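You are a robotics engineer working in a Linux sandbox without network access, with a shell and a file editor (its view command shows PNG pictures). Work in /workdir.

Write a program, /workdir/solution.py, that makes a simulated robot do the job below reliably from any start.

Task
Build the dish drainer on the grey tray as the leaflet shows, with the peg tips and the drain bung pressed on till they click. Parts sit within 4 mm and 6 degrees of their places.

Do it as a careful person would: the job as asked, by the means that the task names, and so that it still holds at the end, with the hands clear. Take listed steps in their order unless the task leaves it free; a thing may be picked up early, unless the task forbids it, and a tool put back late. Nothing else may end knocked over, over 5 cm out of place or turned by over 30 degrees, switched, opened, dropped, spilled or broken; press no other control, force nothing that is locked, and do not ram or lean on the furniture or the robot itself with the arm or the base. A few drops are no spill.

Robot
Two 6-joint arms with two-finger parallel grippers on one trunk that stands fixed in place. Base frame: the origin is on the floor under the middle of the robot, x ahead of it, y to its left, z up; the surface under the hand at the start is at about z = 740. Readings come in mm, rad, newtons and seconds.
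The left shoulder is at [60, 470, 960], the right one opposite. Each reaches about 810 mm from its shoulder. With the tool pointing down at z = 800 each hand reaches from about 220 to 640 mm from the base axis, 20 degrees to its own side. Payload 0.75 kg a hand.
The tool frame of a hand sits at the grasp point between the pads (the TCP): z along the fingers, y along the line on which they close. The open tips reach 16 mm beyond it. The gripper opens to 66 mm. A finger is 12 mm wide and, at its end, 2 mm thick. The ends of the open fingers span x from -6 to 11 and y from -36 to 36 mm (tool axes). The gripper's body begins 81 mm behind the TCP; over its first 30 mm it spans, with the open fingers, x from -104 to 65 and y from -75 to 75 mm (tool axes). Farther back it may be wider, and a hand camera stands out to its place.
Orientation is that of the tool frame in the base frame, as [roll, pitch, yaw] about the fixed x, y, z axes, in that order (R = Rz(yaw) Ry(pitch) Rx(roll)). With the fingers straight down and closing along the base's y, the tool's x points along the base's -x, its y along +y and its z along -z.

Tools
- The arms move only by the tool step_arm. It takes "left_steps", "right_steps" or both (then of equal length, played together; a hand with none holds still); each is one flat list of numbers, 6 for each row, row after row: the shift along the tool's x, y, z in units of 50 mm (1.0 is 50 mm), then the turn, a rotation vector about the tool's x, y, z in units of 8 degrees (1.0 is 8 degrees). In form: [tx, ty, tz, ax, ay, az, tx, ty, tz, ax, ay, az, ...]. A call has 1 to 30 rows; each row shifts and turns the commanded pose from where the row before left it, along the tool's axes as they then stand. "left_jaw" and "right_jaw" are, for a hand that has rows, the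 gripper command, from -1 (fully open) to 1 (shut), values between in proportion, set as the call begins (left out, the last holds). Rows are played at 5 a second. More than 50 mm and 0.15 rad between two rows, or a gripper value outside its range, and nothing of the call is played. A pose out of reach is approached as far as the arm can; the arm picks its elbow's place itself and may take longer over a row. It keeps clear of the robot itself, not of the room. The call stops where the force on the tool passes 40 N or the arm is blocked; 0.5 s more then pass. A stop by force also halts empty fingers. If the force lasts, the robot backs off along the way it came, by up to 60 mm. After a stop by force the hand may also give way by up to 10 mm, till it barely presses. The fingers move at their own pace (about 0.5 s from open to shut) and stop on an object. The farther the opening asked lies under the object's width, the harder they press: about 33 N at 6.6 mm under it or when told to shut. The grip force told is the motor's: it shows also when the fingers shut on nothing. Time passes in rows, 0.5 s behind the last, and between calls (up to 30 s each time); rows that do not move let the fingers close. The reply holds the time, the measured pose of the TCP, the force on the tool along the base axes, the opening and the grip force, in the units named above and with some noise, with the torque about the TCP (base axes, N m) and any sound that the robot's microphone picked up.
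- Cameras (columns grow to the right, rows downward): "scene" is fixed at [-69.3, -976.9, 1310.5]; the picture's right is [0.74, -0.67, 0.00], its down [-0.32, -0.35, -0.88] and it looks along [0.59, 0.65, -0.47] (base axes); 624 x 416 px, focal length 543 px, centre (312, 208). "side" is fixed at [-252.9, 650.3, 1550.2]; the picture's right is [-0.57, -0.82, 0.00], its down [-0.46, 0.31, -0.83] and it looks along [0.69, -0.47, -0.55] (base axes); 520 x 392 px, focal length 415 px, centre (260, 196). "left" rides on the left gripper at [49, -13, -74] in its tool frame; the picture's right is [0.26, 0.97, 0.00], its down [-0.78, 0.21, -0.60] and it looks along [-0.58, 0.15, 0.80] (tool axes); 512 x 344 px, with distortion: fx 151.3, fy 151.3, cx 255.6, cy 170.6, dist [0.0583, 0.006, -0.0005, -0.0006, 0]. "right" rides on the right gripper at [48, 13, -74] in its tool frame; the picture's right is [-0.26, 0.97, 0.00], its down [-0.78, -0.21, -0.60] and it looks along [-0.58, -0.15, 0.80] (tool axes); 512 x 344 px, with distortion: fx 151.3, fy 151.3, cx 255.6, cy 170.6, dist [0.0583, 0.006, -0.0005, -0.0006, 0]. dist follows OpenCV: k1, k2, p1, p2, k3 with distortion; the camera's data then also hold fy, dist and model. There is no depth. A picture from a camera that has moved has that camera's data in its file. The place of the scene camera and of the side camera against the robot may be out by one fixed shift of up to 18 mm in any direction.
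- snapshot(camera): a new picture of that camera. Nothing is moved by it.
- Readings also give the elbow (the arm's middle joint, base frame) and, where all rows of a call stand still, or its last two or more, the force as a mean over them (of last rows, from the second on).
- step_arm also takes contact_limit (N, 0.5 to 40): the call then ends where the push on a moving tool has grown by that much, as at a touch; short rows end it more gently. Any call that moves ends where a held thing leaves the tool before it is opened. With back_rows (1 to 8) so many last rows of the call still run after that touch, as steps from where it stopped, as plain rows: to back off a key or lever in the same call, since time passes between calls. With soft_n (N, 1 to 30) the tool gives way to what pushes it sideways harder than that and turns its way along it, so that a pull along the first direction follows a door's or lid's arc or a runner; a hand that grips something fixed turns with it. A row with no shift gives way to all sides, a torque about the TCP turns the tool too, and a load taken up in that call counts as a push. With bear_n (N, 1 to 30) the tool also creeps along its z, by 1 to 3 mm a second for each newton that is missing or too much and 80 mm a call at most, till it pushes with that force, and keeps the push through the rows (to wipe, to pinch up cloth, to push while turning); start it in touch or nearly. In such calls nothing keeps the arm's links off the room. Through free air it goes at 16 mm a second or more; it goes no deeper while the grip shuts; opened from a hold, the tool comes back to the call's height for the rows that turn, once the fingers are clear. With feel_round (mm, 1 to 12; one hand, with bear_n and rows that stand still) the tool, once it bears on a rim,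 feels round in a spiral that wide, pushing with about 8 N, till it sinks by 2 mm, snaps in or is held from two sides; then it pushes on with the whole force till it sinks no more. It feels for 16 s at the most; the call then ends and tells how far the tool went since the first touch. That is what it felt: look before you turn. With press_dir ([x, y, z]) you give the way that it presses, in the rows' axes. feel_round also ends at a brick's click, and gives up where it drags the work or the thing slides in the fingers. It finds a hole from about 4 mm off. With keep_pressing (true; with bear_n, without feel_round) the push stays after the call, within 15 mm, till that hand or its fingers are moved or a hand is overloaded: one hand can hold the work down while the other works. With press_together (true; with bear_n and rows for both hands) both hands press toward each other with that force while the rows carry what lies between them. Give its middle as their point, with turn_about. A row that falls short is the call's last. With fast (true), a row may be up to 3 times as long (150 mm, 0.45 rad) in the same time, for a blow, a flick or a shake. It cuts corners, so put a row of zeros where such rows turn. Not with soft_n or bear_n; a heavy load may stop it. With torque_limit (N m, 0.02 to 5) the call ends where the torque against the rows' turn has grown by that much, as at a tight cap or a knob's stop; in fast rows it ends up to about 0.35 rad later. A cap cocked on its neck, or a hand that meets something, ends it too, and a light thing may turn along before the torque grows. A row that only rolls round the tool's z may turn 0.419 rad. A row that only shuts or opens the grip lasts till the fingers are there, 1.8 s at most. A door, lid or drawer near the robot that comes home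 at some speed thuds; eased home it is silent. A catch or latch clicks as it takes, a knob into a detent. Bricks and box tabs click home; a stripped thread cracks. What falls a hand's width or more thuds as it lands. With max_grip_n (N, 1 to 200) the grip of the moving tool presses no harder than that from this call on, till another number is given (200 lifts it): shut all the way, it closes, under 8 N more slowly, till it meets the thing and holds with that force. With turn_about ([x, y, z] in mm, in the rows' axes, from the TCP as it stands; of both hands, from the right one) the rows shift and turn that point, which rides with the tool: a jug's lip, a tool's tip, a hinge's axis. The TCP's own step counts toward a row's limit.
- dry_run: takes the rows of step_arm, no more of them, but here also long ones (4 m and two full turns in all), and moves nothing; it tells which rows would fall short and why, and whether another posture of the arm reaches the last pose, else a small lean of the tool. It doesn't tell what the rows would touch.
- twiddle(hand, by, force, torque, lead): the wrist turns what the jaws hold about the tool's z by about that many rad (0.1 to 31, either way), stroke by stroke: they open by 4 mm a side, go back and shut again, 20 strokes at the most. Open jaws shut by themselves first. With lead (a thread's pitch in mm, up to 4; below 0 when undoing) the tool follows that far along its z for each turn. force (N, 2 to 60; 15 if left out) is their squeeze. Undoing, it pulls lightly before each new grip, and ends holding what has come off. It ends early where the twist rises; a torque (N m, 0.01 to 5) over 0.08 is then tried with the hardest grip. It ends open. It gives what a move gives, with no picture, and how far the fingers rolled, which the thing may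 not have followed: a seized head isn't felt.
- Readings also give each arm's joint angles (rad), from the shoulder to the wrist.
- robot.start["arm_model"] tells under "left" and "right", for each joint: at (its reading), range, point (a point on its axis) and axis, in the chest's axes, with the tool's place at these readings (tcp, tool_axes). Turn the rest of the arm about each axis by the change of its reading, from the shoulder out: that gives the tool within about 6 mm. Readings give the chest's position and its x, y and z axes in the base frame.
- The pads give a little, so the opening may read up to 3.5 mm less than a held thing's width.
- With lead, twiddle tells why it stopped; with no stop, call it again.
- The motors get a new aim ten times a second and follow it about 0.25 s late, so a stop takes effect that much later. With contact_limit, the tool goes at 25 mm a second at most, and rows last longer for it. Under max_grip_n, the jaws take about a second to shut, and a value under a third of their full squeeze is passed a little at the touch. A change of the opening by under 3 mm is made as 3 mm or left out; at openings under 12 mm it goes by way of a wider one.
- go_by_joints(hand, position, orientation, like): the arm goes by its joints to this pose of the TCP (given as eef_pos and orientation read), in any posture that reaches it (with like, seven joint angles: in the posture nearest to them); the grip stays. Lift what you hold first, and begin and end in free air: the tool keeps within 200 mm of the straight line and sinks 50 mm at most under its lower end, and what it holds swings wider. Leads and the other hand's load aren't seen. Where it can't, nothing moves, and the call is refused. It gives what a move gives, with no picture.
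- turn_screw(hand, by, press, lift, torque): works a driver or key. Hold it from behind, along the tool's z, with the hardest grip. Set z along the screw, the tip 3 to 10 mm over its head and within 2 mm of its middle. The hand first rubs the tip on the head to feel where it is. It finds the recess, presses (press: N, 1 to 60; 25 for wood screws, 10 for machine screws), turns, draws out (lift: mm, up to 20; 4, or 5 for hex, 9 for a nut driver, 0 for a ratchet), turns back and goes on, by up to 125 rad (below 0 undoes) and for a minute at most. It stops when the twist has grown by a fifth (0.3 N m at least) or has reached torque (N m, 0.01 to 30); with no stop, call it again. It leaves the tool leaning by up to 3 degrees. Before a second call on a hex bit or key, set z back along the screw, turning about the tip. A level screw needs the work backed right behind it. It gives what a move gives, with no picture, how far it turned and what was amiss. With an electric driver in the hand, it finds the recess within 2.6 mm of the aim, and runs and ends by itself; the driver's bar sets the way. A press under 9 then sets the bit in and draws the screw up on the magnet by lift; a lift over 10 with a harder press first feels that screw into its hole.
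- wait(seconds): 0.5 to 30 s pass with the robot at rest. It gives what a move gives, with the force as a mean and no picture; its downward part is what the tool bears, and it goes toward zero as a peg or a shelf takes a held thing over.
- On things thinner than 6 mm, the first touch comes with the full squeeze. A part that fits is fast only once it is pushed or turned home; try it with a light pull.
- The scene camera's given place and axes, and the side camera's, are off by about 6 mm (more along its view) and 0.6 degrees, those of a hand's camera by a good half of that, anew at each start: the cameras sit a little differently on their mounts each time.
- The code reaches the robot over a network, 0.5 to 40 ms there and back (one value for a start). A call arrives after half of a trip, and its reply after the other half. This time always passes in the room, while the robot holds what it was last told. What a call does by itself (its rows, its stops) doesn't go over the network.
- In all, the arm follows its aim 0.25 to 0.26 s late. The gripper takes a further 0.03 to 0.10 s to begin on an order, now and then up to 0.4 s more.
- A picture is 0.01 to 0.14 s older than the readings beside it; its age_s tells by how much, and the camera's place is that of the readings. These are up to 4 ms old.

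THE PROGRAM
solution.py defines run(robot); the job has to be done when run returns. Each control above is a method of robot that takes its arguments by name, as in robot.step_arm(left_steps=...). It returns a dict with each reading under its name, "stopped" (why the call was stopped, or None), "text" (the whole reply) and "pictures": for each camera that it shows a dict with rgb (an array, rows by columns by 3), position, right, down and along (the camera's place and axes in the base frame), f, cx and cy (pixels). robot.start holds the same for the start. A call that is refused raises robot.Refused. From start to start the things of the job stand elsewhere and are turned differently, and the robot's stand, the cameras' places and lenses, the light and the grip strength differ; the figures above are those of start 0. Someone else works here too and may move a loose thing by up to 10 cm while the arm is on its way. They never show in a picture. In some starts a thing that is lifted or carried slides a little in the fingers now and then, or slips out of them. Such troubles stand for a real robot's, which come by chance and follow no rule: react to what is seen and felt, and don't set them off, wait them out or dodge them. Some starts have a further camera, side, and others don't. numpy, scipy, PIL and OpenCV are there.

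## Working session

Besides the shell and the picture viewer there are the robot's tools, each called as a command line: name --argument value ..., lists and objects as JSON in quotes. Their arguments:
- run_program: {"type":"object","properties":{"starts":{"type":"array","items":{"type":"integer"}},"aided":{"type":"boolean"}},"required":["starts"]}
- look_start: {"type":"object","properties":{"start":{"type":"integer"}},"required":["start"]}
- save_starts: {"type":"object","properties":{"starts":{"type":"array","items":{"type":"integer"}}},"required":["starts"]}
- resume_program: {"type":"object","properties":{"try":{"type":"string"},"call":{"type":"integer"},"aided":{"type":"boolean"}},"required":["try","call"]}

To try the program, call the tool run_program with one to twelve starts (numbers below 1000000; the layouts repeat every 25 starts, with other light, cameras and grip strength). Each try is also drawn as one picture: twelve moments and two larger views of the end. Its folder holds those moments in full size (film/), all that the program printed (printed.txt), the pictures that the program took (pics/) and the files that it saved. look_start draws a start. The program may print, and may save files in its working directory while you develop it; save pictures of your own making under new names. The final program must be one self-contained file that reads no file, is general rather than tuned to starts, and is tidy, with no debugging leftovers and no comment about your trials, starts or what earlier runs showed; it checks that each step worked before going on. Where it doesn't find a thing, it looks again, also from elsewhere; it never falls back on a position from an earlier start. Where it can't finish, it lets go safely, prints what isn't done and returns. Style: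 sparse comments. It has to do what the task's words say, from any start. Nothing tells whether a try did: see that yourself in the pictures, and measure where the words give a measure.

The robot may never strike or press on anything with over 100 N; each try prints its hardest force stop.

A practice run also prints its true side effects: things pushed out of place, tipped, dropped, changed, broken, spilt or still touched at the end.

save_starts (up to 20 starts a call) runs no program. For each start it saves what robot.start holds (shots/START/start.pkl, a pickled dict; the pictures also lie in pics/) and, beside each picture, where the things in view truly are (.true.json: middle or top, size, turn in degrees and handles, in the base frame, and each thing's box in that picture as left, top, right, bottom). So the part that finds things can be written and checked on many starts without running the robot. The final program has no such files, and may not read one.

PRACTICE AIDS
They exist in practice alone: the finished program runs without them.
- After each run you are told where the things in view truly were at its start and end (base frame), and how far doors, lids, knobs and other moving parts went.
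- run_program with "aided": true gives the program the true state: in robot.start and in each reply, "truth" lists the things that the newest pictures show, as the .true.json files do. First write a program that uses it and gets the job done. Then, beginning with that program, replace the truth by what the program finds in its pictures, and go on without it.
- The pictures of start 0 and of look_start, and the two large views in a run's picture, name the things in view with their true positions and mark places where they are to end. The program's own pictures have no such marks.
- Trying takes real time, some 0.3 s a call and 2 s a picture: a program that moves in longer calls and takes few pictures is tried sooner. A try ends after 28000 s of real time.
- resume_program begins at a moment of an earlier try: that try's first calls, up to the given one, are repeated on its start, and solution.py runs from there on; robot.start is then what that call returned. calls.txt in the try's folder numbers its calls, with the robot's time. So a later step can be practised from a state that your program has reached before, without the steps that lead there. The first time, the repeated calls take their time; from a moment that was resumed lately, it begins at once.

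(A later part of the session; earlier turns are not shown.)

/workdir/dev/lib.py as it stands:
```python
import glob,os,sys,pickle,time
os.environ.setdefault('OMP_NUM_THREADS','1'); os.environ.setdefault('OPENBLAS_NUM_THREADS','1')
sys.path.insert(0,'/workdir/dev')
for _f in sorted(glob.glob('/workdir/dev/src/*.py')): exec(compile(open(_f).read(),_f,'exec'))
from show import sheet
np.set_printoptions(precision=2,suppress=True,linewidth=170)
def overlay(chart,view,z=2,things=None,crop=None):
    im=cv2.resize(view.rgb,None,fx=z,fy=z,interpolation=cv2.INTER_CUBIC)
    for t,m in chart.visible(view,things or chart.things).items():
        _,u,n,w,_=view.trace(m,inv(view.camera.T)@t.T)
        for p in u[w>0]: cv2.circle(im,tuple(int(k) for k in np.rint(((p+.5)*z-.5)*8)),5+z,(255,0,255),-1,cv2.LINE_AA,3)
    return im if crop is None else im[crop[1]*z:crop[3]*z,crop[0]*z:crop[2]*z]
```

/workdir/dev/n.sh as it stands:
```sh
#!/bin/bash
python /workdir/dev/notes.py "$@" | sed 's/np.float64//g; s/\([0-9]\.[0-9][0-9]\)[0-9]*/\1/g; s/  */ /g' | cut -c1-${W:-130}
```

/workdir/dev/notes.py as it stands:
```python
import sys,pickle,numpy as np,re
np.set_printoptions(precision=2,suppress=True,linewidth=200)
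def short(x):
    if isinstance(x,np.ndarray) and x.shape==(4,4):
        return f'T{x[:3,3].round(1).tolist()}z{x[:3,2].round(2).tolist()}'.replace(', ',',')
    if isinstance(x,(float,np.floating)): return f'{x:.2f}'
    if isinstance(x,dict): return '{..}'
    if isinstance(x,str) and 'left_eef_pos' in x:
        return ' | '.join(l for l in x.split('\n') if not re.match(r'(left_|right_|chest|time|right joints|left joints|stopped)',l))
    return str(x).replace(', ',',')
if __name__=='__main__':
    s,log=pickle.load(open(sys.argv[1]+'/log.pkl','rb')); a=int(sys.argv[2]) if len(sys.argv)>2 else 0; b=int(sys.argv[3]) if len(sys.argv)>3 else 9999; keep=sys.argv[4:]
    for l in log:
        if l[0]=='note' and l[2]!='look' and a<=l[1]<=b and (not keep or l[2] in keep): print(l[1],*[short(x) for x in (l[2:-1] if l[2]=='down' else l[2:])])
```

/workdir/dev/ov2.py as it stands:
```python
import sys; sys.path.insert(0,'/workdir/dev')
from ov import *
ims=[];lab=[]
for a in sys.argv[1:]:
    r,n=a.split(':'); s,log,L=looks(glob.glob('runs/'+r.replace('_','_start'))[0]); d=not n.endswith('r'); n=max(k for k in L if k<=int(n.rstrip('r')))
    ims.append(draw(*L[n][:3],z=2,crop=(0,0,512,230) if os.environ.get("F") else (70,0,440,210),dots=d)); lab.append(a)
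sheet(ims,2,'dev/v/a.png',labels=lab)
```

run_program --starts '[112,118,121,123,103,108,110,106]'

```text
start 112: the program ran to its end; ended at 949 s after 736 calls; force stops 0; side effects: none; picture: runs/014_start112/film.png
truly, at the start (base frame, mm): drainer tray middle [417.0, -267.0, 761.0], turned -90.0 degrees; hoop rail middle [417.0, -472.0, 761.0], turned 0.0 degrees; hoop rail middle [417.0, -528.0, 761.0], turned 0.0 degrees; peg rail middle [417.0, -586.0, 762.0], turned 0.0 degrees; plate hoop middle [503.0, 128.0, 800.0], turned -90.0 degrees; plate hoop middle [503.0, 94.0, 800.0], turned -90.0 degrees; plate hoop middle [503.0, 60.0, 800.0], turned -90.0 degrees; plate hoop middle [503.0, 26.0, 800.0], turned -90.0 degrees; plate hoop middle [503.0, -8.0, 800.0], turned -90.0 degrees; plate hoop middle [503.0, -42.0, 800.0], turned -90.0 degrees; glass peg middle [377.0, 108.0, 813.0], turned -90.0 degrees; glass peg middle [377.0, 43.0, 813.0], turned -90.0 degrees; glass peg middle [377.0, -22.0, 813.0], turned -90.0 degrees; cutlery cup middle [517.0, -662.0, 786.0], turned -90.0 degrees; lift out strainer middle [269.0, -357.0, 795.0], turned 2.0 degrees; peg tip middle [265.0, -69.0, 759.0], turned -53.0 degrees
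truly, at the end (base frame, mm): drainer tray middle [412.0, -265.0, 761.0], turned -90.0 degrees; hoop rail middle [432.0, -229.0, 766.0], turned 90.0 degrees; hoop rail middle [336.0, -229.0, 766.0], turned 90.0 degrees; peg rail middle [492.0, -266.0, 767.0], turned 90.0 degrees; plate hoop middle [383.0, -314.0, 801.0], turned -90.0 degrees; plate hoop middle [384.0, -282.0, 801.0], turned -90.0 degrees; plate hoop middle [383.0, -246.0, 801.0], turned -90.0 degrees; plate hoop middle [384.0, -211.0, 801.0], turned -90.0 degrees; plate hoop middle [383.0, -178.0, 801.0], turned 90.0 degrees; plate hoop middle [383.0, -144.0, 801.0], turned 90.0 degrees; glass peg middle [492.0, -350.0, 814.0], turned -75.0 degrees; glass peg middle [492.0, -265.0, 814.0], turned -150.0 degrees; glass peg middle [492.0, -180.0, 814.0], turned -119.0 degrees; cutlery cup middle [354.0, -381.0, 791.0], turned -60.0 degrees; lift out strainer middle [354.0, -381.0, 804.0], turned -14.0 degrees; peg tip middle [492.0, -180.0, 870.0], turned -90.0 degrees
done 18 setbacks 3 calls 736 cpu 147 wall 1609

start 118: the program ran to its end; ended at 965 s after 823 calls; force stops 0; side effects: drainer tip2 is still touched; picture: runs/014_start118/film.png
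truly, at the start (base frame, mm): drainer tray middle [437.0, -250.0, 761.0], turned 89.0 degrees; hoop rail middle [470.0, -465.0, 761.0], turned 0.0 degrees; hoop rail middle [470.0, -521.0, 761.0], turned 0.0 degrees; peg rail middle [470.0, -579.0, 762.0], turned 0.0 degrees; plate hoop middle [556.0, 135.0, 800.0], turned -90.0 degrees; plate hoop middle [556.0, 101.0, 800.0], turned -90.0 degrees; plate hoop middle [556.0, 67.0, 800.0], turned -90.0 degrees; plate hoop middle [556.0, 33.0, 800.0], turned -90.0 degrees; plate hoop middle [556.0, -1.0, 800.0], turned -90.0 degrees; plate hoop middle [556.0, -35.0, 800.0], turned -90.0 degrees; glass peg middle [430.0, 115.0, 813.0], turned -90.0 degrees; glass peg middle [430.0, 50.0, 813.0], turned -90.0 degrees; glass peg middle [430.0, -15.0, 813.0], turned -90.0 degrees; cutlery cup middle [601.0, -659.0, 786.0], turned 77.0 degrees; lift out strainer middle [381.0, -640.0, 795.0], turned -154.0 degrees; peg tip middle [293.0, 89.0, 749.0], turned 90.0 degrees
truly, at the end (base frame, mm): drainer tray middle [437.0, -248.0, 761.0], turned 89.0 degrees; hoop rail middle [416.0, -283.0, 766.0], turned 89.0 degrees; hoop rail middle [512.0, -285.0, 766.0], turned 89.0 degrees; peg rail middle [358.0, -247.0, 767.0], turned 89.0 degrees; plate hoop middle [462.0, -369.0, 801.0], turned -91.0 degrees; plate hoop middle [463.0, -335.0, 801.0], turned 89.0 degrees; plate hoop middle [463.0, -301.0, 801.0], turned -91.0 degrees; plate hoop middle [464.0, -265.0, 801.0], turned -91.0 degrees; plate hoop middle [465.0, -236.0, 801.0], turned -91.0 degrees; plate hoop middle [465.0, -199.0, 801.0], turned -91.0 degrees; glass peg middle [357.0, -331.0, 814.0], turned -46.0 degrees; glass peg middle [357.0, -246.0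, 814.0], turned -52.0 degrees; glass peg middle [360.0, -162.0, 814.0], turned -141.0 degrees; cutlery cup middle [601.0, -659.0, 786.0], turned 77.0 degrees; lift out strainer middle [381.0, -640.0, 795.0], turned -154.0 degrees; peg tip middle [340.0, 17.0, 759.0], turned 92.0 degrees
stopped early
done 12 setbacks 7 calls 823 cpu 162 wall 1763

start 121: the program ran to its end; ended at 1443 s after 1210 calls; force stops 0; side effects: drainer tip0 is still touched; picture: runs/014_start121/film.png
truly, at the start (base frame, mm): drainer tray middle [473.0, -158.0, 761.0], turned -91.0 degrees; hoop rail middle [471.0, -363.0, 761.0], turned -1.0 degrees; hoop rail middle [293.0, -325.0, 751.0], turned -90.0 degrees; peg rail middle [469.0, -477.0, 762.0], turned -1.0 degrees; plate hoop middle [564.0, 235.0, 800.0], turned -91.0 degrees; plate hoop middle [564.0, 202.0, 800.0], turned -91.0 degrees; plate hoop middle [564.0, 168.0, 800.0], turned -91.0 degrees; plate hoop middle [563.0, 134.0, 800.0], turned -91.0 degrees; plate hoop middle [563.0, 100.0, 800.0], turned -91.0 degrees; plate hoop middle [562.0, 66.0, 800.0], turned -91.0 degrees; glass peg middle [438.0, 217.0, 813.0], turned -91.0 degrees; glass peg middle [437.0, 152.0, 813.0], turned -91.0 degrees; glass peg middle [437.0, 87.0, 813.0], turned -91.0 degrees; cutlery cup middle [653.0, -562.0, 782.0], turned -51.0 degrees; lift out strainer middle [312.0, -564.0, 795.0], turned -17.0 degrees; peg tip middle [328.0, 169.0, 759.0], turned 51.0 degrees
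truly, at the end (base frame, mm): drainer tray middle [472.0, -157.0, 761.0], turned -91.0 degrees; hoop rail middle [492.0, -120.0, 766.0], turned -90.0 degrees; hoop rail middle [396.0, -119.0, 766.0], turned -90.0 degrees; peg rail middle [552.0, -158.0, 767.0], turned -90.0 degrees; plate hoop middle [444.0, -205.0, 801.0], turned -91.0 degrees; plate hoop middle [444.0, -170.0, 801.0], turned 89.0 degrees; plate hoop middle [444.0, -136.0, 801.0], turned 89.0 degrees; plate hoop middle [445.0, -103.0, 801.0], turned 89.0 degrees; plate hoop middle [445.0, -69.0, 801.0], turned -91.0 degrees; plate hoop middle [445.0, -33.0, 801.0], turned -91.0 degrees; glass peg middle [553.0, -243.0, 814.0], turned -61.0 degrees; glass peg middle [552.0, -158.0, 814.0], turned -77.0 degrees; glass peg middle [553.0, -73.0, 814.0], turned -104.0 degrees; cutlery cup middle [654.0, -562.0, 781.0], turned -50.0 degrees; lift out strainer middle [312.0, -564.0, 795.0], turned -17.0 degrees; peg tip middle [557.0, -238.0, 882.0], turned 44.0 degrees
stopped early
done 14 setbacks 6 calls 1210 cpu 196 wall 2536

start 123: the program ran to its end; ended at 1386 s after 1075 calls; force stops 0; side effects: none; picture: runs/014_start123/film.png
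truly, at the start (base frame, mm): drainer tray middle [513.0, -181.0, 761.0], turned 90.0 degrees; hoop rail middle [520.0, -365.0, 761.0], turned 0.0 degrees; hoop rail middle [520.0, -421.0, 761.0], turned 0.0 degrees; peg rail middle [520.0, -479.0, 762.0], turned 0.0 degrees; plate hoop middle [606.0, 235.0, 800.0], turned -90.0 degrees; plate hoop middle [606.0, 201.0, 800.0], turned -90.0 degrees; plate hoop middle [606.0, 167.0, 800.0], turned -90.0 degrees; plate hoop middle [606.0, 133.0, 800.0], turned -90.0 degrees; plate hoop middle [606.0, 99.0, 800.0], turned -90.0 degrees; plate hoop middle [606.0, 65.0, 800.0], turned -90.0 degrees; glass peg middle [480.0, 215.0, 813.0], turned -90.0 degrees; glass peg middle [480.0, 150.0, 813.0], turned -90.0 degrees; glass peg middle [480.0, 85.0, 813.0], turned -90.0 degrees; cutlery cup middle [620.0, -555.0, 786.0], turned -90.0 degrees; lift out strainer middle [419.0, -558.0, 795.0], turned 76.0 degrees; peg tip middle [412.0, 31.0, 759.0], turned -91.0 degrees
truly, at the end (base frame, mm): drainer tray middle [511.0, -181.0, 761.0], turned 90.0 degrees; hoop rail middle [490.0, -218.0, 766.0], turned 90.0 degrees; hoop rail middle [586.0, -218.0, 766.0], turned -90.0 degrees; peg rail middle [431.0, -182.0, 767.0], turned 90.0 degrees; plate hoop middle [538.0, -303.0, 801.0], turned 90.0 degrees; plate hoop middle [538.0, -269.0, 801.0], turned 90.0 degrees; plate hoop middle [538.0, -235.0, 801.0], turned 90.0 degrees; plate hoop middle [538.0, -201.0, 801.0], turned 90.0 degrees; plate hoop middle [538.0, -167.0, 801.0], turned -90.0 degrees; plate hoop middle [538.0, -133.0, 801.0], turned -91.0 degrees; glass peg middle [430.0, -267.0, 814.0], turned 163.0 degrees; glass peg middle [430.0, -182.0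, 814.0], turned -168.0 degrees; glass peg middle [431.0, -97.0, 814.0], turned -148.0 degrees; cutlery cup middle [568.0, -63.0, 791.0], turned -120.0 degrees; lift out strainer middle [568.0, -62.0, 804.0], turned 76.0 degrees; peg tip middle [431.0, -182.0, 870.0], turned -112.0 degrees
done 18 setbacks 3 calls 1075 cpu 181 wall 2213

start 103: the program ran to its end; ended at 1212 s after 994 calls; force stops 0; side effects: none; picture: runs/014_start103/film.png
truly, at the start (base frame, mm): drainer tray middle [470.0, -260.0, 761.0], turned -90.0 degrees; hoop rail middle [470.0, -465.0, 761.0], turned 0.0 degrees; hoop rail middle [470.0, -521.0, 761.0], turned 0.0 degrees; peg rail middle [507.0, -582.0, 762.0], turned -8.0 degrees; plate hoop middle [556.0, 135.0, 800.0], turned -90.0 degrees; plate hoop middle [556.0, 101.0, 800.0], turned -90.0 degrees; plate hoop middle [556.0, 67.0, 800.0], turned -90.0 degrees; plate hoop middle [556.0, 33.0, 800.0], turned -90.0 degrees; plate hoop middle [556.0, -1.0, 800.0], turned -90.0 degrees; plate hoop middle [556.0, -35.0, 800.0], turned -90.0 degrees; glass peg middle [430.0, 115.0, 813.0], turned -90.0 degrees; glass peg middle [430.0, 50.0, 813.0], turned -90.0 degrees; glass peg middle [430.0, -15.0, 813.0], turned -90.0 degrees; cutlery cup middle [604.0, -665.0, 786.0], turned -123.0 degrees; lift out strainer middle [369.0, -673.0, 795.0], turned -138.0 degrees; peg tip middle [290.0, -125.0, 749.0], turned -84.0 degrees
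truly, at the end (base frame, mm): drainer tray middle [464.0, -260.0, 761.0], turned -90.0 degrees; hoop rail middle [388.0, -223.0, 766.0], turned 90.0 degrees; hoop rail middle [484.0, -224.0, 766.0], turned 90.0 degrees; peg rail middle [545.0, -260.0, 767.0], turned 90.0 degrees; plate hoop middle [436.0, -308.0, 801.0], turned -90.0 degrees; plate hoop middle [436.0, -275.0, 801.0], turned -89.0 degrees; plate hoop middle [435.0, -241.0, 801.0], turned -89.0 degrees; plate hoop middle [435.0, -206.0, 801.0], turned -90.0 degrees; plate hoop middle [435.0, -172.0, 801.0], turned -90.0 degrees; plate hoop middle [435.0, -139.0, 801.0], turned -90.0 degrees; glass peg middle [545.0, -344.0, 814.0], turned -56.0 degrees; glass peg middle [544.0, -260.0, 814.0], turned -49.0 degrees; glass peg middle [544.0, -174.0, 814.0], turned -101.0 degrees; cutlery cup middle [405.0, -377.0, 791.0], turned -153.0 degrees; lift out strainer middle [405.0, -377.0, 804.0], turned -94.0 degrees; peg tip middle [544.0, -174.0, 870.0], turned 138.0 degrees
done 18 setbacks 2 calls 994 cpu 189 wall 2111

start 108: the program ran to its end; ended at 1315 s after 983 calls; force stops 0; side effects: drainer tip1 is still touched; drainer tip1 does not stay where it was left; picture: runs/014_start108/film.png
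truly, at the start (base frame, mm): drainer tray middle [470.0, -160.0, 761.0], turned -90.0 degrees; hoop rail middle [470.0, -365.0, 761.0], turned 0.0 degrees; hoop rail middle [470.0, -421.0, 761.0], turned 0.0 degrees; peg rail middle [470.0, -479.0, 762.0], turned 0.0 degrees; plate hoop middle [556.0, 235.0, 800.0], turned -90.0 degrees; plate hoop middle [556.0, 201.0, 800.0], turned -90.0 degrees; plate hoop middle [556.0, 167.0, 800.0], turned -90.0 degrees; plate hoop middle [556.0, 133.0, 800.0], turned -90.0 degrees; plate hoop middle [556.0, 99.0, 800.0], turned -90.0 degrees; plate hoop middle [556.0, 65.0, 800.0], turned -90.0 degrees; glass peg middle [430.0, 215.0, 813.0], turned -90.0 degrees; glass peg middle [430.0, 150.0, 813.0], turned -90.0 degrees; glass peg middle [430.0, 85.0, 813.0], turned -90.0 degrees; cutlery cup middle [657.0, -552.0, 781.0], turned -114.0 degrees; lift out strainer middle [470.0, -555.0, 795.0], turned -90.0 degrees; peg tip middle [380.0, 54.0, 759.0], turned -158.0 degrees
truly, at the end (base frame, mm): drainer tray middle [464.0, -159.0, 761.0], turned -90.0 degrees; hoop rail middle [387.0, -123.0, 766.0], turned 90.0 degrees; hoop rail middle [483.0, -123.0, 766.0], turned 90.0 degrees; peg rail middle [543.0, -159.0, 767.0], turned -90.0 degrees; plate hoop middle [435.0, -208.0, 801.0], turned 90.0 degrees; plate hoop middle [435.0, -173.0, 801.0], turned 90.0 degrees; plate hoop middle [435.0, -138.0, 801.0], turned 90.0 degrees; plate hoop middle [434.0, -106.0, 801.0], turned 90.0 degrees; plate hoop middle [435.0, -72.0, 801.0], turned -90.0 degrees; plate hoop middle [435.0, -39.0, 801.0], turned -90.0 degrees; glass peg middle [544.0, -245.0, 814.0], turned 75.0 degrees; glass peg middle [543.0, -159.0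, 814.0], turned -45.0 degrees; glass peg middle [542.0, -74.0, 814.0], turned -119.0 degrees; cutlery cup middle [658.0, -552.0, 781.0], turned -114.0 degrees; lift out strainer middle [470.0, -555.0, 795.0], turned -90.0 degrees; peg tip middle [542.0, -74.0, 870.0], turned -142.0 degrees
stopped early
done 14 setbacks 7 calls 983 cpu 190 wall 2054

start 110: the program ran to its end; ended at 1536 s after 1155 calls; force stops 0; side effects: none; picture: runs/014_start110/film.png
truly, at the start (base frame, mm): drainer tray middle [477.0, -266.0, 761.0], turned -90.0 degrees; hoop rail middle [276.0, -279.0, 751.0], turned 87.0 degrees; hoop rail middle [504.0, -535.0, 761.0], turned 177.0 degrees; peg rail middle [478.0, -585.0, 762.0], turned 0.0 degrees; plate hoop middle [561.0, 130.0, 800.0], turned -90.0 degrees; plate hoop middle [561.0, 96.0, 800.0], turned -90.0 degrees; plate hoop middle [562.0, 62.0, 800.0], turned -90.0 degrees; plate hoop middle [562.0, 28.0, 800.0], turned -90.0 degrees; plate hoop middle [562.0, -6.0, 800.0], turned -90.0 degrees; plate hoop middle [562.0, -40.0, 800.0], turned -90.0 degrees; glass peg middle [435.0, 109.0, 813.0], turned -90.0 degrees; glass peg middle [436.0, 44.0, 813.0], turned -90.0 degrees; glass peg middle [436.0, -21.0, 813.0], turned -90.0 degrees; cutlery cup middle [640.0, -666.0, 786.0], turned -71.0 degrees; lift out strainer middle [410.0, -662.0, 795.0], turned -3.0 degrees; peg tip middle [317.0, -71.0, 759.0], turned 167.0 degrees
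truly, at the end (base frame, mm): drainer tray middle [474.0, -265.0, 761.0], turned -89.0 degrees; hoop rail middle [397.0, -230.0, 766.0], turned -90.0 degrees; hoop rail middle [493.0, -229.0, 766.0], turned -90.0 degrees; peg rail middle [553.0, -265.0, 767.0], turned 91.0 degrees; plate hoop middle [445.0, -314.0, 801.0], turned -89.0 degrees; plate hoop middle [445.0, -282.0, 801.0], turned -89.0 degrees; plate hoop middle [445.0, -246.0, 801.0], turned -89.0 degrees; plate hoop middle [445.0, -212.0, 801.0], turned -89.0 degrees; plate hoop middle [445.0, -179.0, 801.0], turned -89.0 degrees; plate hoop middle [444.0, -144.0, 801.0], turned -90.0 degrees; glass peg middle [554.0, -350.0, 814.0], turned -88.0 degrees; glass peg middle [553.0, -264.0, 814.0], turned -61.0 degrees; glass peg middle [552.0, -179.0, 814.0], turned -105.0 degrees; cutlery cup middle [640.0, -666.0, 786.0], turned -71.0 degrees; lift out strainer middle [410.0, -662.0, 795.0], turned -3.0 degrees; peg tip middle [552.0, -179.0, 870.0], turned 104.0 degrees
stopped early
done 15 setbacks 7 calls 1155 cpu 273 wall 2458

start 106: the program ran to its end; ended at 1438 s after 1202 calls; force stops 0; side effects: none; picture: runs/014_start106/film.png
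truly, at the start (base frame, mm): drainer tray middle [432.0, -70.0, 761.0], turned -172.0 degrees; hoop rail middle [422.0, -319.0, 761.0], turned 1.0 degrees; hoop rail middle [424.0, -375.0, 761.0], turned 1.0 degrees; peg rail middle [425.0, -433.0, 762.0], turned 1.0 degrees; plate hoop middle [493.0, 283.0, 800.0], turned -89.0 degrees; plate hoop middle [494.0, 249.0, 800.0], turned -89.0 degrees; plate hoop middle [495.0, 215.0, 800.0], turned -89.0 degrees; plate hoop middle [495.0, 181.0, 800.0], turned -89.0 degrees; plate hoop middle [496.0, 147.0, 800.0], turned -89.0 degrees; plate hoop middle [497.0, 113.0, 800.0], turned -89.0 degrees; glass peg middle [367.0, 260.0, 813.0], turned -89.0 degrees; glass peg middle [369.0, 195.0, 813.0], turned -89.0 degrees; glass peg middle [371.0, 130.0, 813.0], turned -89.0 degrees; cutlery cup middle [527.0, -506.0, 786.0], turned -89.0 degrees; lift out strainer middle [279.0, -495.0, 795.0], turned 158.0 degrees; peg tip middle [267.0, 228.0, 759.0], turned -162.0 degrees
truly, at the end (base frame, mm): drainer tray middle [427.0, -73.0, 761.0], turned -172.0 degrees; hoop rail middle [464.0, -87.0, 766.0], turned -172.0 degrees; hoop rail middle [451.0, 8.0, 766.0], turned -172.0 degrees; peg rail middle [437.0, -152.0, 767.0], turned 8.0 degrees; plate hoop middle [371.0, -53.0, 801.0], turned -172.0 degrees; plate hoop middle [405.0, -48.0, 801.0], turned -172.0 degrees; plate hoop middle [438.0, -42.0, 801.0], turned 8.0 degrees; plate hoop middle [472.0, -37.0, 801.0], turned 8.0 degrees; plate hoop middle [506.0, -33.0, 801.0], turned -172.0 degrees; plate hoop middle [539.0, -28.0, 801.0], turned -172.0 degrees; glass peg middle [354.0, -164.0, 814.0], turned -3.0 degrees; glass peg middle [438.0, -152.0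, 814.0], turned -36.0 degrees; glass peg middle [522.0, -140.0, 814.0], turned -78.0 degrees; cutlery cup middle [302.0, -32.0, 791.0], turned -20.0 degrees; lift out strainer middle [302.0, -31.0, 804.0], turned 92.0 degrees; peg tip middle [354.0, -164.0, 870.0], turned 34.0 degrees
done 18 setbacks 4 calls 1202 cpu 203 wall 2611
```

```bash
cd /workdir; for s in 112 118 121 123 103 108 110 106; do echo "== $s"; dev/n.sh runs/014_start$s 0 9999 setback rechecked stuck inspected error; done
```

```text
== 112
70 setback the hoop rail slipped out
91 setback the hoop rail slipped out
368 setback the holder is not where it was
731 inspected [(1.09),(0.94),(0.99),(0.63),(1.08),(1.1),(0.7),(0.57),(1.09),(0.99),(1.08),(1.05),(1.07),(1.04),(1.05),(1.16),(0.98
== 118
712 setback the tip did not go in
732 setback the tip did not go in
750 setback the tip did not go in
768 setback the tip did not go in
787 setback the tip did not go in
805 setback the tip did not go in
823 setback the tip did not go in
== 121
133 setback the peg rail is not where it was
208 rechecked hoop [ 0.1 -0.59 0.36] 1.07 2
503 setback the hoop did not go in
583 setback the hoop did not go in
949 setback the tip did not go in
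1114 setback the tip did not go in
1210 setback the tip did not go in
== 123
317 setback the hoop did not go in
383 setback the hoop did not go in
783 setback the holder is not where it was
1070 inspected [(1.06),(0.99),(0.75),(1.01),(0.75),(1.04),(1.02),(0.99),(0.93),(1.13),(0.69),(0.98),(1.08),(0.88),(0.93),(1.11),(0
== 103
218 setback the hoop gave way in the fingers
807 stuck [0.72 0.13 3.88] [-0.28 -0.06 0.96] 0.71
808 setback the tip did not click
989 inspected [(1.03),(0.89),(0.94),(0.76),(0.88),(0.82),(0.85),(0.8),(0.87),(0.84),(0.97),(0.96),(0.87),(0.9),(0.87),(1.05),(0.83
== 108
350 setback the hoop did not go in
382 setback the grip missed the hoop
404 setback the grip missed the hoop
423 setback the grip missed the hoop
431 setback the hoop slipped out
603 rechecked hoop [0.3 0.06 0.07] 1.08 2
843 setback the holder is not where it was
983 setback the holder is not where it was
== 110
73 setback the bung is not where it was
146 setback the peg rail is not where it was
593 setback the hoop did not go in
679 setback the hoop did not go in
804 setback the hoop did not go in
1143 setback no bung can be brought there
1155 setback no bung can be brought there
== 106
376 setback the hoop did not go in
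500 setback the hoop did not go in
1008 stuck [ 0.81 -0.91 1.69] [-0.16 0.07 0.99] 0.98
1009 setback the bung did not click
1059 stuck [ 1.16 -1.27 -0.12] [-0.13 0.05 0.99] 0.91
1060 setback the bung did not click
1193 inspected [(0.87),(0.86),(0.85),(0.62),(0.53),(0.46),(0.51),(0.52),(0.31),(0.95),(0.84),(0.57),(0.96),(0.93),(0.78),0.0,(0.93
1197 rechecked hoop [-0.12 0.01 -0.18] 0.91 2
```

```bash
cd /workdir; cat dev/h7.py; python dev/h7.py runs/014_start* 2>&1 | cut -c1-260
```

```text
import sys; sys.path.insert(0,'/workdir/dev')
from lib import *
from collections import defaultdict
S=defaultdict(list)
for run in sys.argv[1:]:
    if not os.path.exists(run+'/log.pkl'): continue
    s,log=pickle.load(open(run+'/log.pkl','rb')); cur=None; st=None
    for l in log:
        if l[0]!='note': continue
        if l[2]=='look': st=l[4]; hand=l[3]
        if l[2]=='plan': cur=l[3] if 'passing' not in l[4] and 'stop' not in l[4] else None; near=[]; g=l[4]['grip']; arm=l[4]['arm']
        if l[2]=='near' and cur:
            a=st['arms'][arm]; 
            if a['held'] is None: continue
            T=st['things'][a['held']][1]; d=unit((T[:3,3]-a['camera'][:3,3])[:2]); near.append((np.array(l[3])@d, np.array(l[3])@[-d[1],d[0]]))
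        if l[2] in('released','setback') and cur:
            S[cur].append(len(near)*(1 if l[2]=='released' else -1))
            if len(near)>1 and l[2]=='released' and cur!='peg': print(run[-11:],l[1],cur,len(near),np.round(near[-1],1),np.round(l[4],1))
            cur=None
for k,v in S.items(): print(k,v)
14_start103 128 hoop rail 5 [-0.8 -1.4] [-0.2 -0.  -0. ]
14_start103 319 hoop 8 [ 0.8 -1.4] [-0. -0. -0.]
14_start103 579 hoop 5 [-0.8 -1.4] [-0.2  0.  -0. ]
14_start103 730 tip 2 [0. 0.] [-0. -0.  0.]
14_start106 213 hoop 2 [0. 0.] [-0.1 -0.   0. ]
14_start106 287 hoop 4 [1.6 0. ] [-0.  0. -0.]
14_start106 628 hoop 6 [0.8 1.4] [ 0.  0. -0.]
14_start106 680 hoop 4 [ 1.6 -0. ] [-0.  -0.1  0. ]
14_start106 937 tip 2 [0. 0.] [ 0.2 -0.1 -0.3]
14_start108 171 peg rail 2 [0. 0.] [-0.1  0.1 -0. ]
14_start108 525 hoop 3 [-1.6  0. ] [-0.2 -0.   0. ]
14_start108 599 hoop 4 [ 1.6 -0. ] [0.  0.1 0. ]
14_start108 934 tip 2 [0. 0.] [ 0.1 -0.  -0.3]
14_start110 1076 tip 3 [-1.6 -0. ] [ 0.1  0.1 -0. ]
14_start112 187 peg rail 5 [-0.8 -1.4] [-0.1  0.  -0. ]
14_start118 184 hoop 2 [0. 0.] [-0.1 -0.   0. ]
14_start118 261 hoop 5 [-0.6 -1.5] [ 0.1 -0.   0. ]
14_start118 488 hoop 5 [-0.6 -1.5] [-0.2  0.  -0. ]
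14_start121 690 hoop 6 [0.8 1.4] [ 0.   0.1 -0. ]
14_start121 870 tip 2 [0. 0.] [ 0.1  0.1 -0.4]
14_start121 1033 tip 2 [0. 0.] [ 0.1 -0.1 -0.3]
14_start123 507 hoop 2 [0. 0.] [-0.  0.  0.]
14_start123 905 tip 2 [0. 0.] [-0.1 -0.  -0. ]
hoop rail [5, 1, 1, 1, 1, 1, 0, 0, 1, 1, 0, 0, 1, 1, 1, 1, 1, 1, 1]
peg rail [1, 1, 2, 1, 5, 1, 0, 1, 1]
hoop [-1, 8, 1, 1, 1, 1, 5, 2, 4, -8, 1, -8, 1, 6, 4, 1, 1, -8, 3, 4, 1, 1, 1, 1, 1, 1, -8, -8, -8, 1, 1, 1, 1, 1, 1, 1, 1, 2, 5, 1, 1, 1, 5, 1, 1, 1, 1, 1, -8, -8, 6, 1, -8, -8, 1, 2, 1, 1, 1]
peg [1, 1, 1, 1, 1, 1, 1, 1, 1, 1, 1, 1, 1, 1, 1, 1, 1, 1, 1, 1, 1, 1, 1, 1]
tip [2, 1, -1, 1, 1, 2, 1, 2, 1, 3, 1, 1, 1, 1, 1, -8, 2, -8, 2, -8, -8, 1, 2, 1]
bung [1, -1, -1, 1, 1, 1]
cup [1, 1, 1, 1]
strainer [1, 1, 1, 1]
```

```bash
cd /workdir; cat dev/h13.py; python dev/h13.py runs/014_start* 2>&1 | cut -c1-200; cat dev/z2.py; cat dev/h4.py
```

```text
# hoop fits: camera in the hoop's frame, stops
import sys; sys.path.insert(0,'/workdir/dev')
from lib import *
out=[]
for run in sys.argv[1:]:
    s,log=pickle.load(open(run+'/log.pkl','rb')); cur=None
    for l in log:
        if l[0]!='note': continue
        if l[2]=='look': st=l[4]
        if l[2]=='plan': cur=l[3]=='hoop' and 'passing' not in l[4]; g=l[4]['grip']; arm=l[4]['arm']; downs=[]; cam=None
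        if l[2]=='near' and cur:
            a=st['arms'][arm]; downs.append(0)
            if cam is None: T=st['things'][a['held']][1]; cam=(inv(T)@a['camera'])[:3,3]; px=carry(inv(T)@a['T'],EZ*g['depth']); f=np.sign(cam[0]); cam=cam*[f,f,1]; px=px*[f,f,1]; w=a['width']
        if l[2]=='down' and cur and downs: downs[-1]=round(l[4][2],1)
        if l[2] in('released','setback') and cur:
            if downs: out.append((abs(cam[1]),f"{run[-2:]} {l[1]} {arm[0]} cam {cam.round(0)} pinch {px.round(0)} w{w} {l[2][:3]} "+' '.join(map(str,downs))))
            cur=None
for o in sorted(out): print(o[1])
21 240 l cam [ 64. -13. 153.] pinch [ 1. -0. 89.] w4.4 rel 0.8
21 203 l cam [ 63. -14. 153.] pinch [ 0. -0. 88.] w4.4 rel 0.2
08 242 l cam [ 79. -15. 157.] pinch [ 1. -1. 89.] w4.5 rel 0.9
08 350 r cam [ 96. -18. 135.] pinch [18.  1. 88.] w4.5 set 20.8 20.3 20.2 19.0 19.5 19.7 19.9 19.4
08 599 r cam [ 95. -18. 138.] pinch [18.  0. 91.] w4.5 rel 20.0 19.7 20.3 -0.2
03 319 l cam [100. -19. 135.] pinch [19.  0. 87.] w4.5 rel 20.9 21.1 20.6 21.9 20.6 20.4 20.5 0.2
18 392 r cam [ 77.  22. 133.] pinch [-1.  1. 87.] w4.6 rel 2.3
23 667 r cam [ 67.  30. 144.] pinch [ 0. -1. 87.] w4.4 rel 0.0
23 562 r cam [ 67.  30. 144.] pinch [ 1. -1. 87.] w4.4 rel -0.1
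23 507 r cam [ 67.  30. 145.] pinch [ 1. -1. 87.] w4.4 rel 22.0 0.2
06 287 r cam [104. -30. 130.] pinch [22.  0. 89.] w4.4 rel 22.6 21.9 22.0 -0.1
23 617 r cam [ 66.  30. 143.] pinch [-0. -1. 86.] w4.4 rel 0.3
21 394 r cam [ 68.  31. 147.] pinch [-1.  1. 87.] w4.4 rel 0.1
06 213 r cam [103. -31. 124.] pinch [19. -0. 88.] w4.4 rel 23.2 0.1
21 342 r cam [ 69.  31. 146.] pinch [ 0.  0. 87.] w4.4 rel 0.6
10 915 r cam [ 47.  31. 144.] pinch [-18.  -1.  86.] w4.5 rel 0.5
21 289 r cam [ 69.  32. 148.] pinch [-1.  1. 88.] w4.4 rel 0.3
03 579 r cam [ 55.  34. 145.] pinch [-16.   2.  89.] w4.5 rel 20.6 19.8 20.1 19.9 -0.6
10 345 r cam [ 65.  34. 146.] pinch [-0. -0. 87.] w4.5 rel 0.6
18 184 r cam [ 46.  35. 146.] pinch [-18.   1.  88.] w4.6 rel 22.8 0.1
10 409 r cam [ 65.  36. 144.] pinch [-0.  0. 87.] w4.5 rel 1.2
03 218 r cam [ 49.  37. 148.] pinch [-18.   0.  87.] w4.5 set 0.7
18 261 r cam [ 48.  37. 143.] pinch [-19.   2.  89.] w4.6 rel 21.8 22.2 19.8 22.4 -0.2
10 863 r cam [ 30. -37. 158.] pinch [-17.   1.  86.] w4.5 rel 1.5
10 377 r cam [ 65.  38. 146.] pinch [ 0.  2. 89.] w4.5 rel 1.7
03 351 r cam [ 49.  38. 147.] pinch [-18.   0.  87.] w4.5 rel 1.1
18 488 r cam [ 41.  38. 147.] pinch [-22.   1.  89.] w4.6 rel 19.1 19.7 20.3 21.0 -0.0
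08 743 r cam [ 81. -39. 139.] pinch [16.  1. 87.] w4.5 rel -0.5
12 318 r cam [ 74.  39. 152.] pinch [-0.  1. 88.] w4.6 rel -0.2
12 286 r cam [ 57.  39. 152.] pinch [-18.   0.  87.] w4.6 rel 0.4
08 211 l cam [ 37.  39. 164.] pinch [-19.  -1.  85.] w4.5 rel 4.7
08 687 r cam [ 82. -40. 140.] pinch [19.  1. 86.] w4.5 rel -0.1
03 381 r cam [ 67.  41. 149.] pinch [-0.  3. 90.] w4.5 rel 0.4
12 350 r cam [ 74.  44. 153.] pinch [-0.  2. 90.] w4.6 rel 0.4
12 414 r cam [109. -44. 120.] pinch [18. -1. 88.] w4.6 rel 0.0
12 254 r cam [ 33. -44. 169.] pinch [-21.  -0.  88.] w4.6 rel 0.7
21 503 r cam [102. -45.  96.] pinch [19.  4. 86.] w4.4 set 22.3 22.8 22.5 22.5 22.7 22.1 22.7 22.8
08 525 r cam [ 28. -45. 154.] pinch [-18.   0.  88.] w4.5 rel 19.6 22.0 0.1
12 222 r cam [ 25. -45. 175.] pinch [-22.  -1.  90.] w4.6 rel 1.5
21 690 r cam [103. -46.  97.] pinch [19.  1. 87.] w4.4 rel 21.8 21.9 22.2 21.7 21.3 -0.4
10 463 r cam [ 47.  48. 130.] pinch [-19.  -2.  86.] w4.5 rel 1.3
06 500 l cam [ 81.  49. 127.] pinch [18. -0. 86.] w4.4 set 22.2 22.0 22.4 22.4 22.7 22.7 23.1 22.8
06 680 l cam [ 82.  49. 127.] pinch [19. -0. 87.] w4.4 rel 21.9 22.2 22.6 1.6
06 628 l cam [ 82.  49. 127.] pinch [19.  0. 87.] w4.4 rel 22.4 22.9 22.9 21.9 23.1 0.8
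06 376 l cam [ 81.  50. 127.] pinch [18. -0. 87.] w4.4 set 22.3 22.0 22.1 22.1 22.8 21.8 22.4 21.7
21 583 r cam [ 98. -50.  99.] pinch [20.  4. 85.] w4.2 set 23.8 23.8 23.7 22.9 22.8 22.8 23.9 23.4
18 343 r cam [ 45.  51. 130.] pinch [-18.  -1.  86.] w4.6 rel 2.1
10 593 r cam [ 50.  52. 135.] pinch [-18.   4.  90.] w4.5 set 17.3 17.5 17.8 17.6 18.7 17.8 18.9 21.7
10 804 r cam [ 83. -52. 128.] pinch [19.  1. 86.] w4.2 set 21.5 20.6 21.8 20.6 22.2 21.6 22.7 23.0
03 489 r cam [ 49.  54. 133.] pinch [-18.  -0.  88.] w4.5 rel 0.2
10 679 r cam [ 49.  57. 127.] pinch [-18.   3.  89.] w4.2 set 19.1 19.4 18.0 18.4 18.9 19.0 20.6 20.9
03 436 r cam [ 45.  57. 135.] pinch [-20.   2.  89.] w4.5 rel -0.4
23 444 r cam [ 26.  58. 142.] pinch [-18.  -3.  87.] w2.9 rel -0.2
23 205 r cam [ 31.  59. 139.] pinch [-18.  -1.  87.] w4.4 rel 0.8
18 294 r cam [ 43.  60. 133.] pinch [-18.   5.  90.] w4.6 rel 0.9
23 383 r cam [ 35.  62. 134.] pinch [-16.  -0.  88.] w4.4 set 21.9 22.6 22.4 22.1 22.0 22.8 23.6 22.3
23 317 r cam [ 30.  63. 140.] pinch [-17.   1.  89.] w4.4 set 19.7 20.2 20.2 20.2 20.1 20.5 21.9 21.7
06 417 r cam [ 15. -69. 148.] pinch [-14.   1.  88.] w4.4 rel 0.6
06 543 r cam [ 15. -69. 148.] pinch [-15.   1.  88.] w4.4 rel 0.4
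# z2.py RUN n n ... : zoom on the feet of the held thing
import sys; sys.path.insert(0,'/workdir/dev')
from ov import *
r=sys.argv[1]; s,log,L=looks(glob.glob('runs/'+r.replace('_','_start'))[0]); ims=[];lab=[]
for n in map(int,sys.argv[2:]):
    n=max(k for k in L if k<=n); pic,hand,st,_=L[n]
    t=st['things'][st['arms'][hand]['held']]; v=View(decode(pic),SimpleNamespace(T=st['arms'][hand]['camera']))
    feet=[(-48,0,0),(48,0,0)] if t[0]=='hoop' else [(0,0,0)]
    for f in feet:
        c=np.clip(v.project(carry(inv(v.camera.T)@t[1],np.array(f,float))),22,(490,322)).astype(int)
        for d in (1,0): ims.append(draw(pic,hand,st,8,(c[0]-22,c[1]-18,c[0]+22,c[1]+18),d)); lab.append(f'{r[-2:]}:{n}')
sheet(ims,4,'dev/v/a.png',labels=lab)
import sys; sys.path.insert(0,'/workdir/dev')
from ov import *
s,log,L=looks(glob.glob('runs/'+sys.argv[1].replace('_','_start'))[0]); a,b=int(sys.argv[2]),int(sys.argv[3])
for n,(pic,hand,st,u) in L.items():
    if a<=n<=b:
        A=st['arms'][hand]; tr=[t for t in st['things'] if t[0]=='tray'][0]; h=A['held']
        o=f"{n} {hand[0]} tool {A['T'][:3,3].round(0)} tray {tr[1][:3,3].round(1)} q{tr[2]/USUAL['tray']:.2f}/{tr[3]:.0f}"
        if h is not None:
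            t=st['things'][h]; X=inv(A['T'])@t[1]; X0=globals().setdefault('X0_%d%s'%(h,hand),X); o+=f" held {carry(X,SHAPES[t[0]].middle).round(1)} rot {(rotvec(X@inv(X0))/DEG).round(1)} q{t[2]/USUAL[t[0]]:.2f}/{t[3]:.0f}"
        print(o)
```

```bash
cd /workdir; python dev/h4.py 014_106 325 376; dev/n.sh runs/014_start106 325 376 near down; python dev/z2.py 014_106 336 342 ; cp dev/v/a.png dev/v/b.png; python dev/ov2.py 014_106:336 014_106:336r
```

```text
331 l tool [474. -12. 875.] tray [434.9 -68.4 751.1] q1.26/13 held [-10.3 -26.5  42.2] rot [-0.  0. -0.] q1.22/87
337 l tool [476. -15. 875.] tray [434.9 -68.6 751.1] q1.06/13 held [-10.4 -26.5  42.1] rot [ 0.1 -0.1 -0. ] q1.28/87
343 l tool [473. -14. 874.] tray [434.7 -68.6 751.1] q1.30/11 held [-10.1 -26.5  42.2] rot [0.  0.3 0. ] q1.30/88
349 l tool [476. -13. 874.] tray [434.4 -68.5 751.1] q1.07/12 held [-10.5 -26.8  41.9] rot [ 0.7 -0.  -0.1] q1.28/87
355 l tool [475. -12. 875.] tray [434.7 -68.6 751.1] q1.13/13 held [-10.6 -26.8  41.9] rot [ 0.8 -0.1 -0.1] q1.26/87
367 l tool [474. -15. 873.] tray [434.7 -68.7 751.1] q1.17/13 held [-10.8 -26.8  41.7] rot [ 0.7 -0.5 -0.1] q1.29/87
327 near [0. 0.] [-0.17 -0.3 24.87] 1.19
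328 down 19.50 [ 0.95 0.5 22.04] [ 0.6 -0.4 2.8]
333 near [-1.01 1.24] [-0.77 1.16 24. ] 1.18
334 down 19.50 [ 0.18 0.6 22.1 ] [ 1.1 -3.2 4.6]
339 near [ 1.01 -1.24] [ 0.93 -1.35 25.18] 1.24
340 down 19.50 [ 2.72 -0.65 22.07] [-0.6 -1.6 4.7]
345 near [-1.58 -0.26] [-1.27 -0.25 24.7 ] 1.25
346 down 19.50 [-0.27 -0.58 22.8 ] [0.4 0.6 3. ]
351 near [1.58 0.26] [ 1.18 0.24 24.16] 1.24
352 down 19.50 [ 3.03 0.06 21.81] [-0.4 -1.6 3.5]
363 near [0.57 1.5 ] [ 0.61 1.49 24.18] 1.22
364 down 19.50 [ 0.84 1.85 22.42] [-2.7 3.9 3.8]
375 near [-0.57 -1.5 ] [ 0. -1.41 24.22] 1.24
376 down 19.50 [ 0.94 -2.8 21.72] [ 3.2 -3.9 5.4]
```

View /workdir/dev/v/a.png

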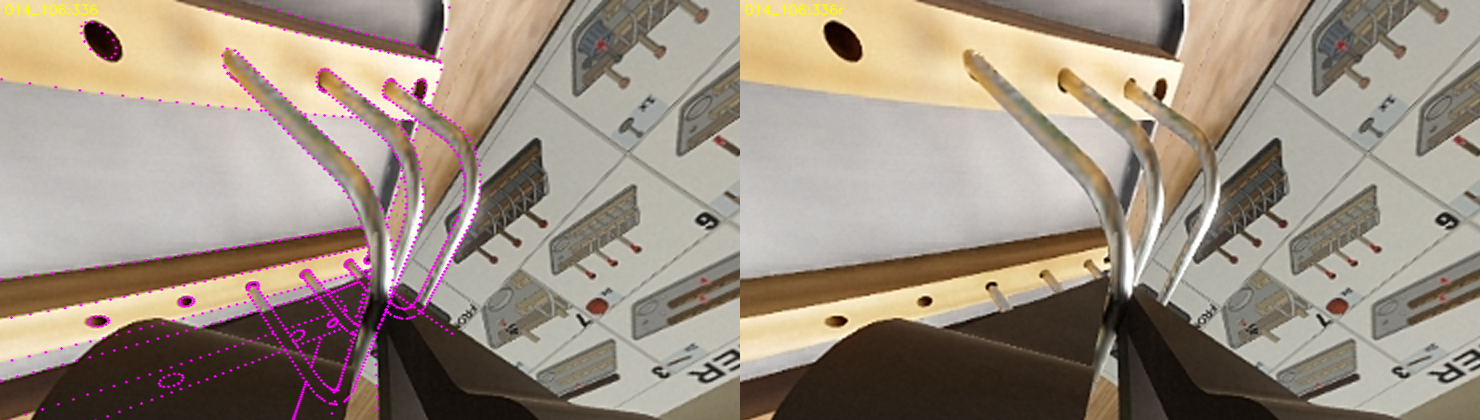

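View /workdir/dev/v/b.png

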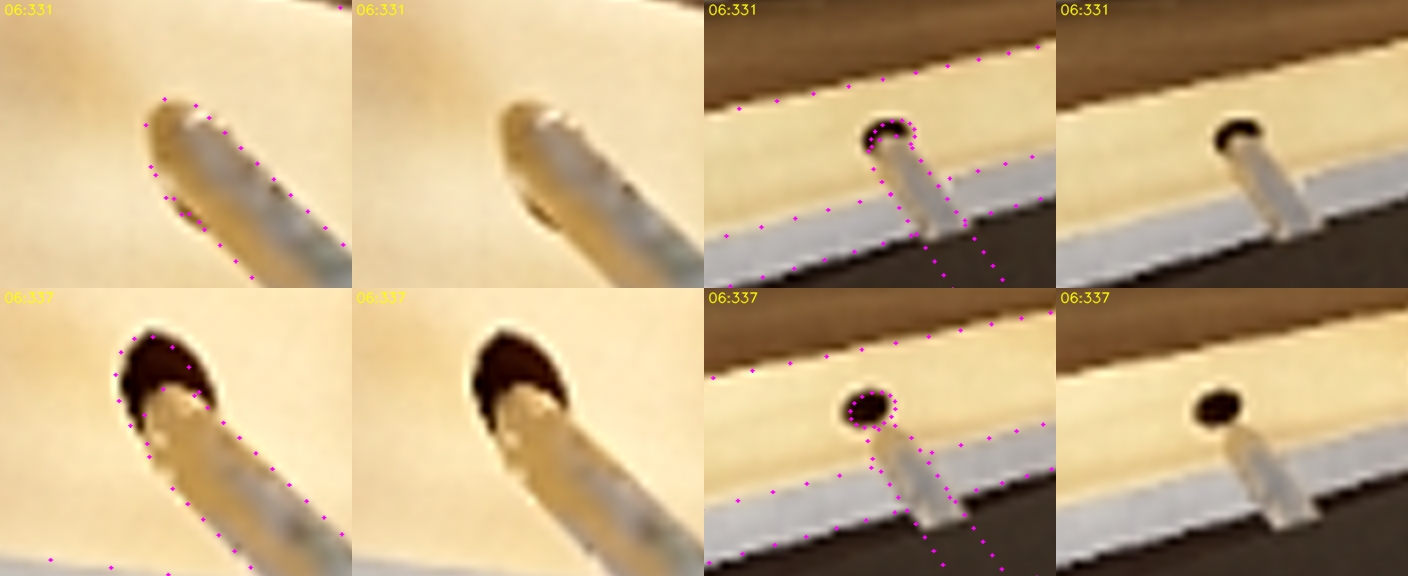

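```bash
cd /workdir; cat dev/redo.py dev/rp.py dev/ov.py
```

```text
"""world_at(run,n): the map as logged at the last look before call n (poses only); views_at: frozen views."""
from ov import *
CACHE={}
def load(run):
    if run not in CACHE: CACHE.clear(); CACHE[run]=looks(run)
    return CACHE[run]
def world_at(run,n):
    s,log,L=load(run)
    class R:
        start=s
        def snapshot(self,camera): return s
    w=Builder(R()); st=L[max(k for k in L if k<=n)][2]
    for a in w.arms:
        d=st['arms'][a.hand]; a.errors=np.r_[d['bias'],np.zeros(6)]
        a.read([l[4] for l in log if l[0]=='call' and l[1]<=n and 'left_width' in l[4]][-1]); a.camera.local=inv(d['T'])@d['camera']
    for (k,T,m,sh),lost in list(zip(st['things'],st['lost']))[4:]:
        if k in('bench','mat'): t=w.mat=Thing(w,'mat',None,T,[0]*6)
        else: t=Thing(w,k,w.mat,inv(w.mat.T)@T,[1,1,1,.01,.01,.01]); t.lost=lost
    if not w.parts('holder'): Thing(w,'holder',w.mat,pose(),[0]*6)
    w.holder,w.tray=w.parts('holder')[0],w.parts('tray')[0]
    for a in w.arms:
        d=st['arms'][a.hand]
        if d['held'] is not None: t=a.held=w.things[d['held']]; t.attach(a,inv(d['T'])@t.T,[1,1,1,.01,.01,.01])
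    w.missing=set(); w.log=log
    return w
def views_at(run,ns,w,freeze=False):
    L=load(run)[2]; out=[]
    for n in ns:
        pic,hand,st,_=L[n]; v=View(decode(pic),Fixture(w.mat,st['arms'][hand]['camera'])); v.size=np.array([512,344]); i=0 if hand=='left' else 2
        v.fingers=[SimpleNamespace(kind=k,T=T,margin=1.5,shape=SHAPES[k]) for k,T,_,_ in st['things'][i:i+2]]; out.append(w.freeze(v) if freeze else v)
    return out
def crop(w,v,t,r=40,size=200,dots=True):
    u=np.clip(v.project(carry(inv(v.camera.T),middle(t))).astype(int),r,v.size-r-1)
    return cv2.resize(overlay(w,v,3,[t] if dots else [w.mat],(u[0]-r,u[1]-r,u[0]+r,u[1]+r)),(size,size),interpolation=cv2.INTER_AREA)
"""Replay(run,limit): serves the logged replies in order."""
from ov import *
class End(BaseException): pass
class Refused(Exception): pass
class Replay:
    Refused=Refused
    def __init__(s,run,limit=1e9):
        s.start,log=loadlog(run); s.calls=[l for l in log if l[0] in('call','refused')]; s.n=0; s.limit=limit; s.run=run
    def __getattr__(s,name):
        def f(**k):
            if s.n>=min(s.limit,len(s.calls)) or s.calls[s.n][2]!=name: raise End(s.n)
            l=s.calls[s.n]; s.n+=1
            if l[0]=='refused': raise Refused(l[4])
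            r=dict(l[4])
            if r.get('pictures'): r['pictures']={n:decode(p) for n,p in r['pictures'].items()}
            return r
        return f
if __name__=='__main__':
    import cProfile,pstats,resource
    r=Replay(sys.argv[1],int(sys.argv[2])); w=Builder(r); pr=cProfile.Profile(); pr.enable()
    w.trace=lambda *a: a[0] in('surveyed','released') and print(a[0],r.n,round(time.process_time()),resource.getrusage(0).ru_maxrss//1000,'MB')
    try: w.build()
    except End as e: print('end',e)
    pr.disable(); print(resource.getrusage(0).ru_maxrss//1000,'MB',time.process_time())
    import io; b=io.StringIO(); pstats.Stats(pr,stream=b).sort_stats('cumtime').print_stats(42); print('\n'.join(l.replace('/workdir/dev/src/','')[:110] for l in b.getvalue().split('\n')[6:] if l))
import sys; sys.path.insert(0,'/workdir/dev')
from lib import *
def loadlog(run):
    s,log=pickle.load(open(run+'/log.pkl','rb')); F=[f for f in sorted(glob.glob(run+'/pics/*.png'),key=lambda f:int(os.path.basename(f).split('_')[0])) if '/000_' not in f]
    for l in log:
        for p in (l[4].get('pictures') or {}).values() if l[0]=='call' else ():
            if isinstance(p['rgb'],int): p['rgb']=F[p['rgb']]
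    return s,log
def looks(run):
    s,log=loadlog(run); pic=None; out={}
    for l in log:
        if l[0]=='call' and l[4].get('pictures'): pic=list(l[4]['pictures'].values())[0]
        if l[0]=='note' and l[2]=='look': out[l[1]]=(pic,l[3],l[4],l[5])
    return s,log,out
def decode(pic): return {**pic,'rgb':cv2.imread(pic['rgb'])[...,::-1].copy() if isinstance(pic['rgb'],str) else cv2.imdecode(pic['rgb'],1)}
def draw(pic,hand,st,z=2,crop=(80,0,440,220),dots=True):
    c=Chart(); v=View(decode(pic),SimpleNamespace(T=st['arms'][hand]['camera']))
    for k,T,m,sh in st['things']:
        t=Thing(c,k,None,T,[1]*6); t.margin=1.5 if 'finger' in k else -.3
    im=cv2.resize(v.rgb,None,fx=z,fy=z,interpolation=cv2.INTER_CUBIC)
    if dots:
      for t,m in c.visible(v,c.things).items():
        _,u,n,w,_=v.trace(m,inv(v.camera.T)@t.T)
        for p in u[w>0]: cv2.circle(im,tuple(int(k) for k in np.rint(((p+.5)*z-.5)*8)),4+z,(255,0,255),-1,cv2.LINE_AA,3)
    return im[crop[1]*z:crop[3]*z,crop[0]*z:crop[2]*z]
if __name__=='__main__':
    s,log,L=looks(sys.argv[1]); ns=[max(k for k in L if k<=int(a.rstrip('r'))) for a in sys.argv[2:]]
    sheet([draw(*L[n][:3],dots=not a.endswith('r')) for n,a in zip(ns,sys.argv[2:])],2 if len(ns)<7 else 3,'dev/v/a.png',labels=ns)
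```

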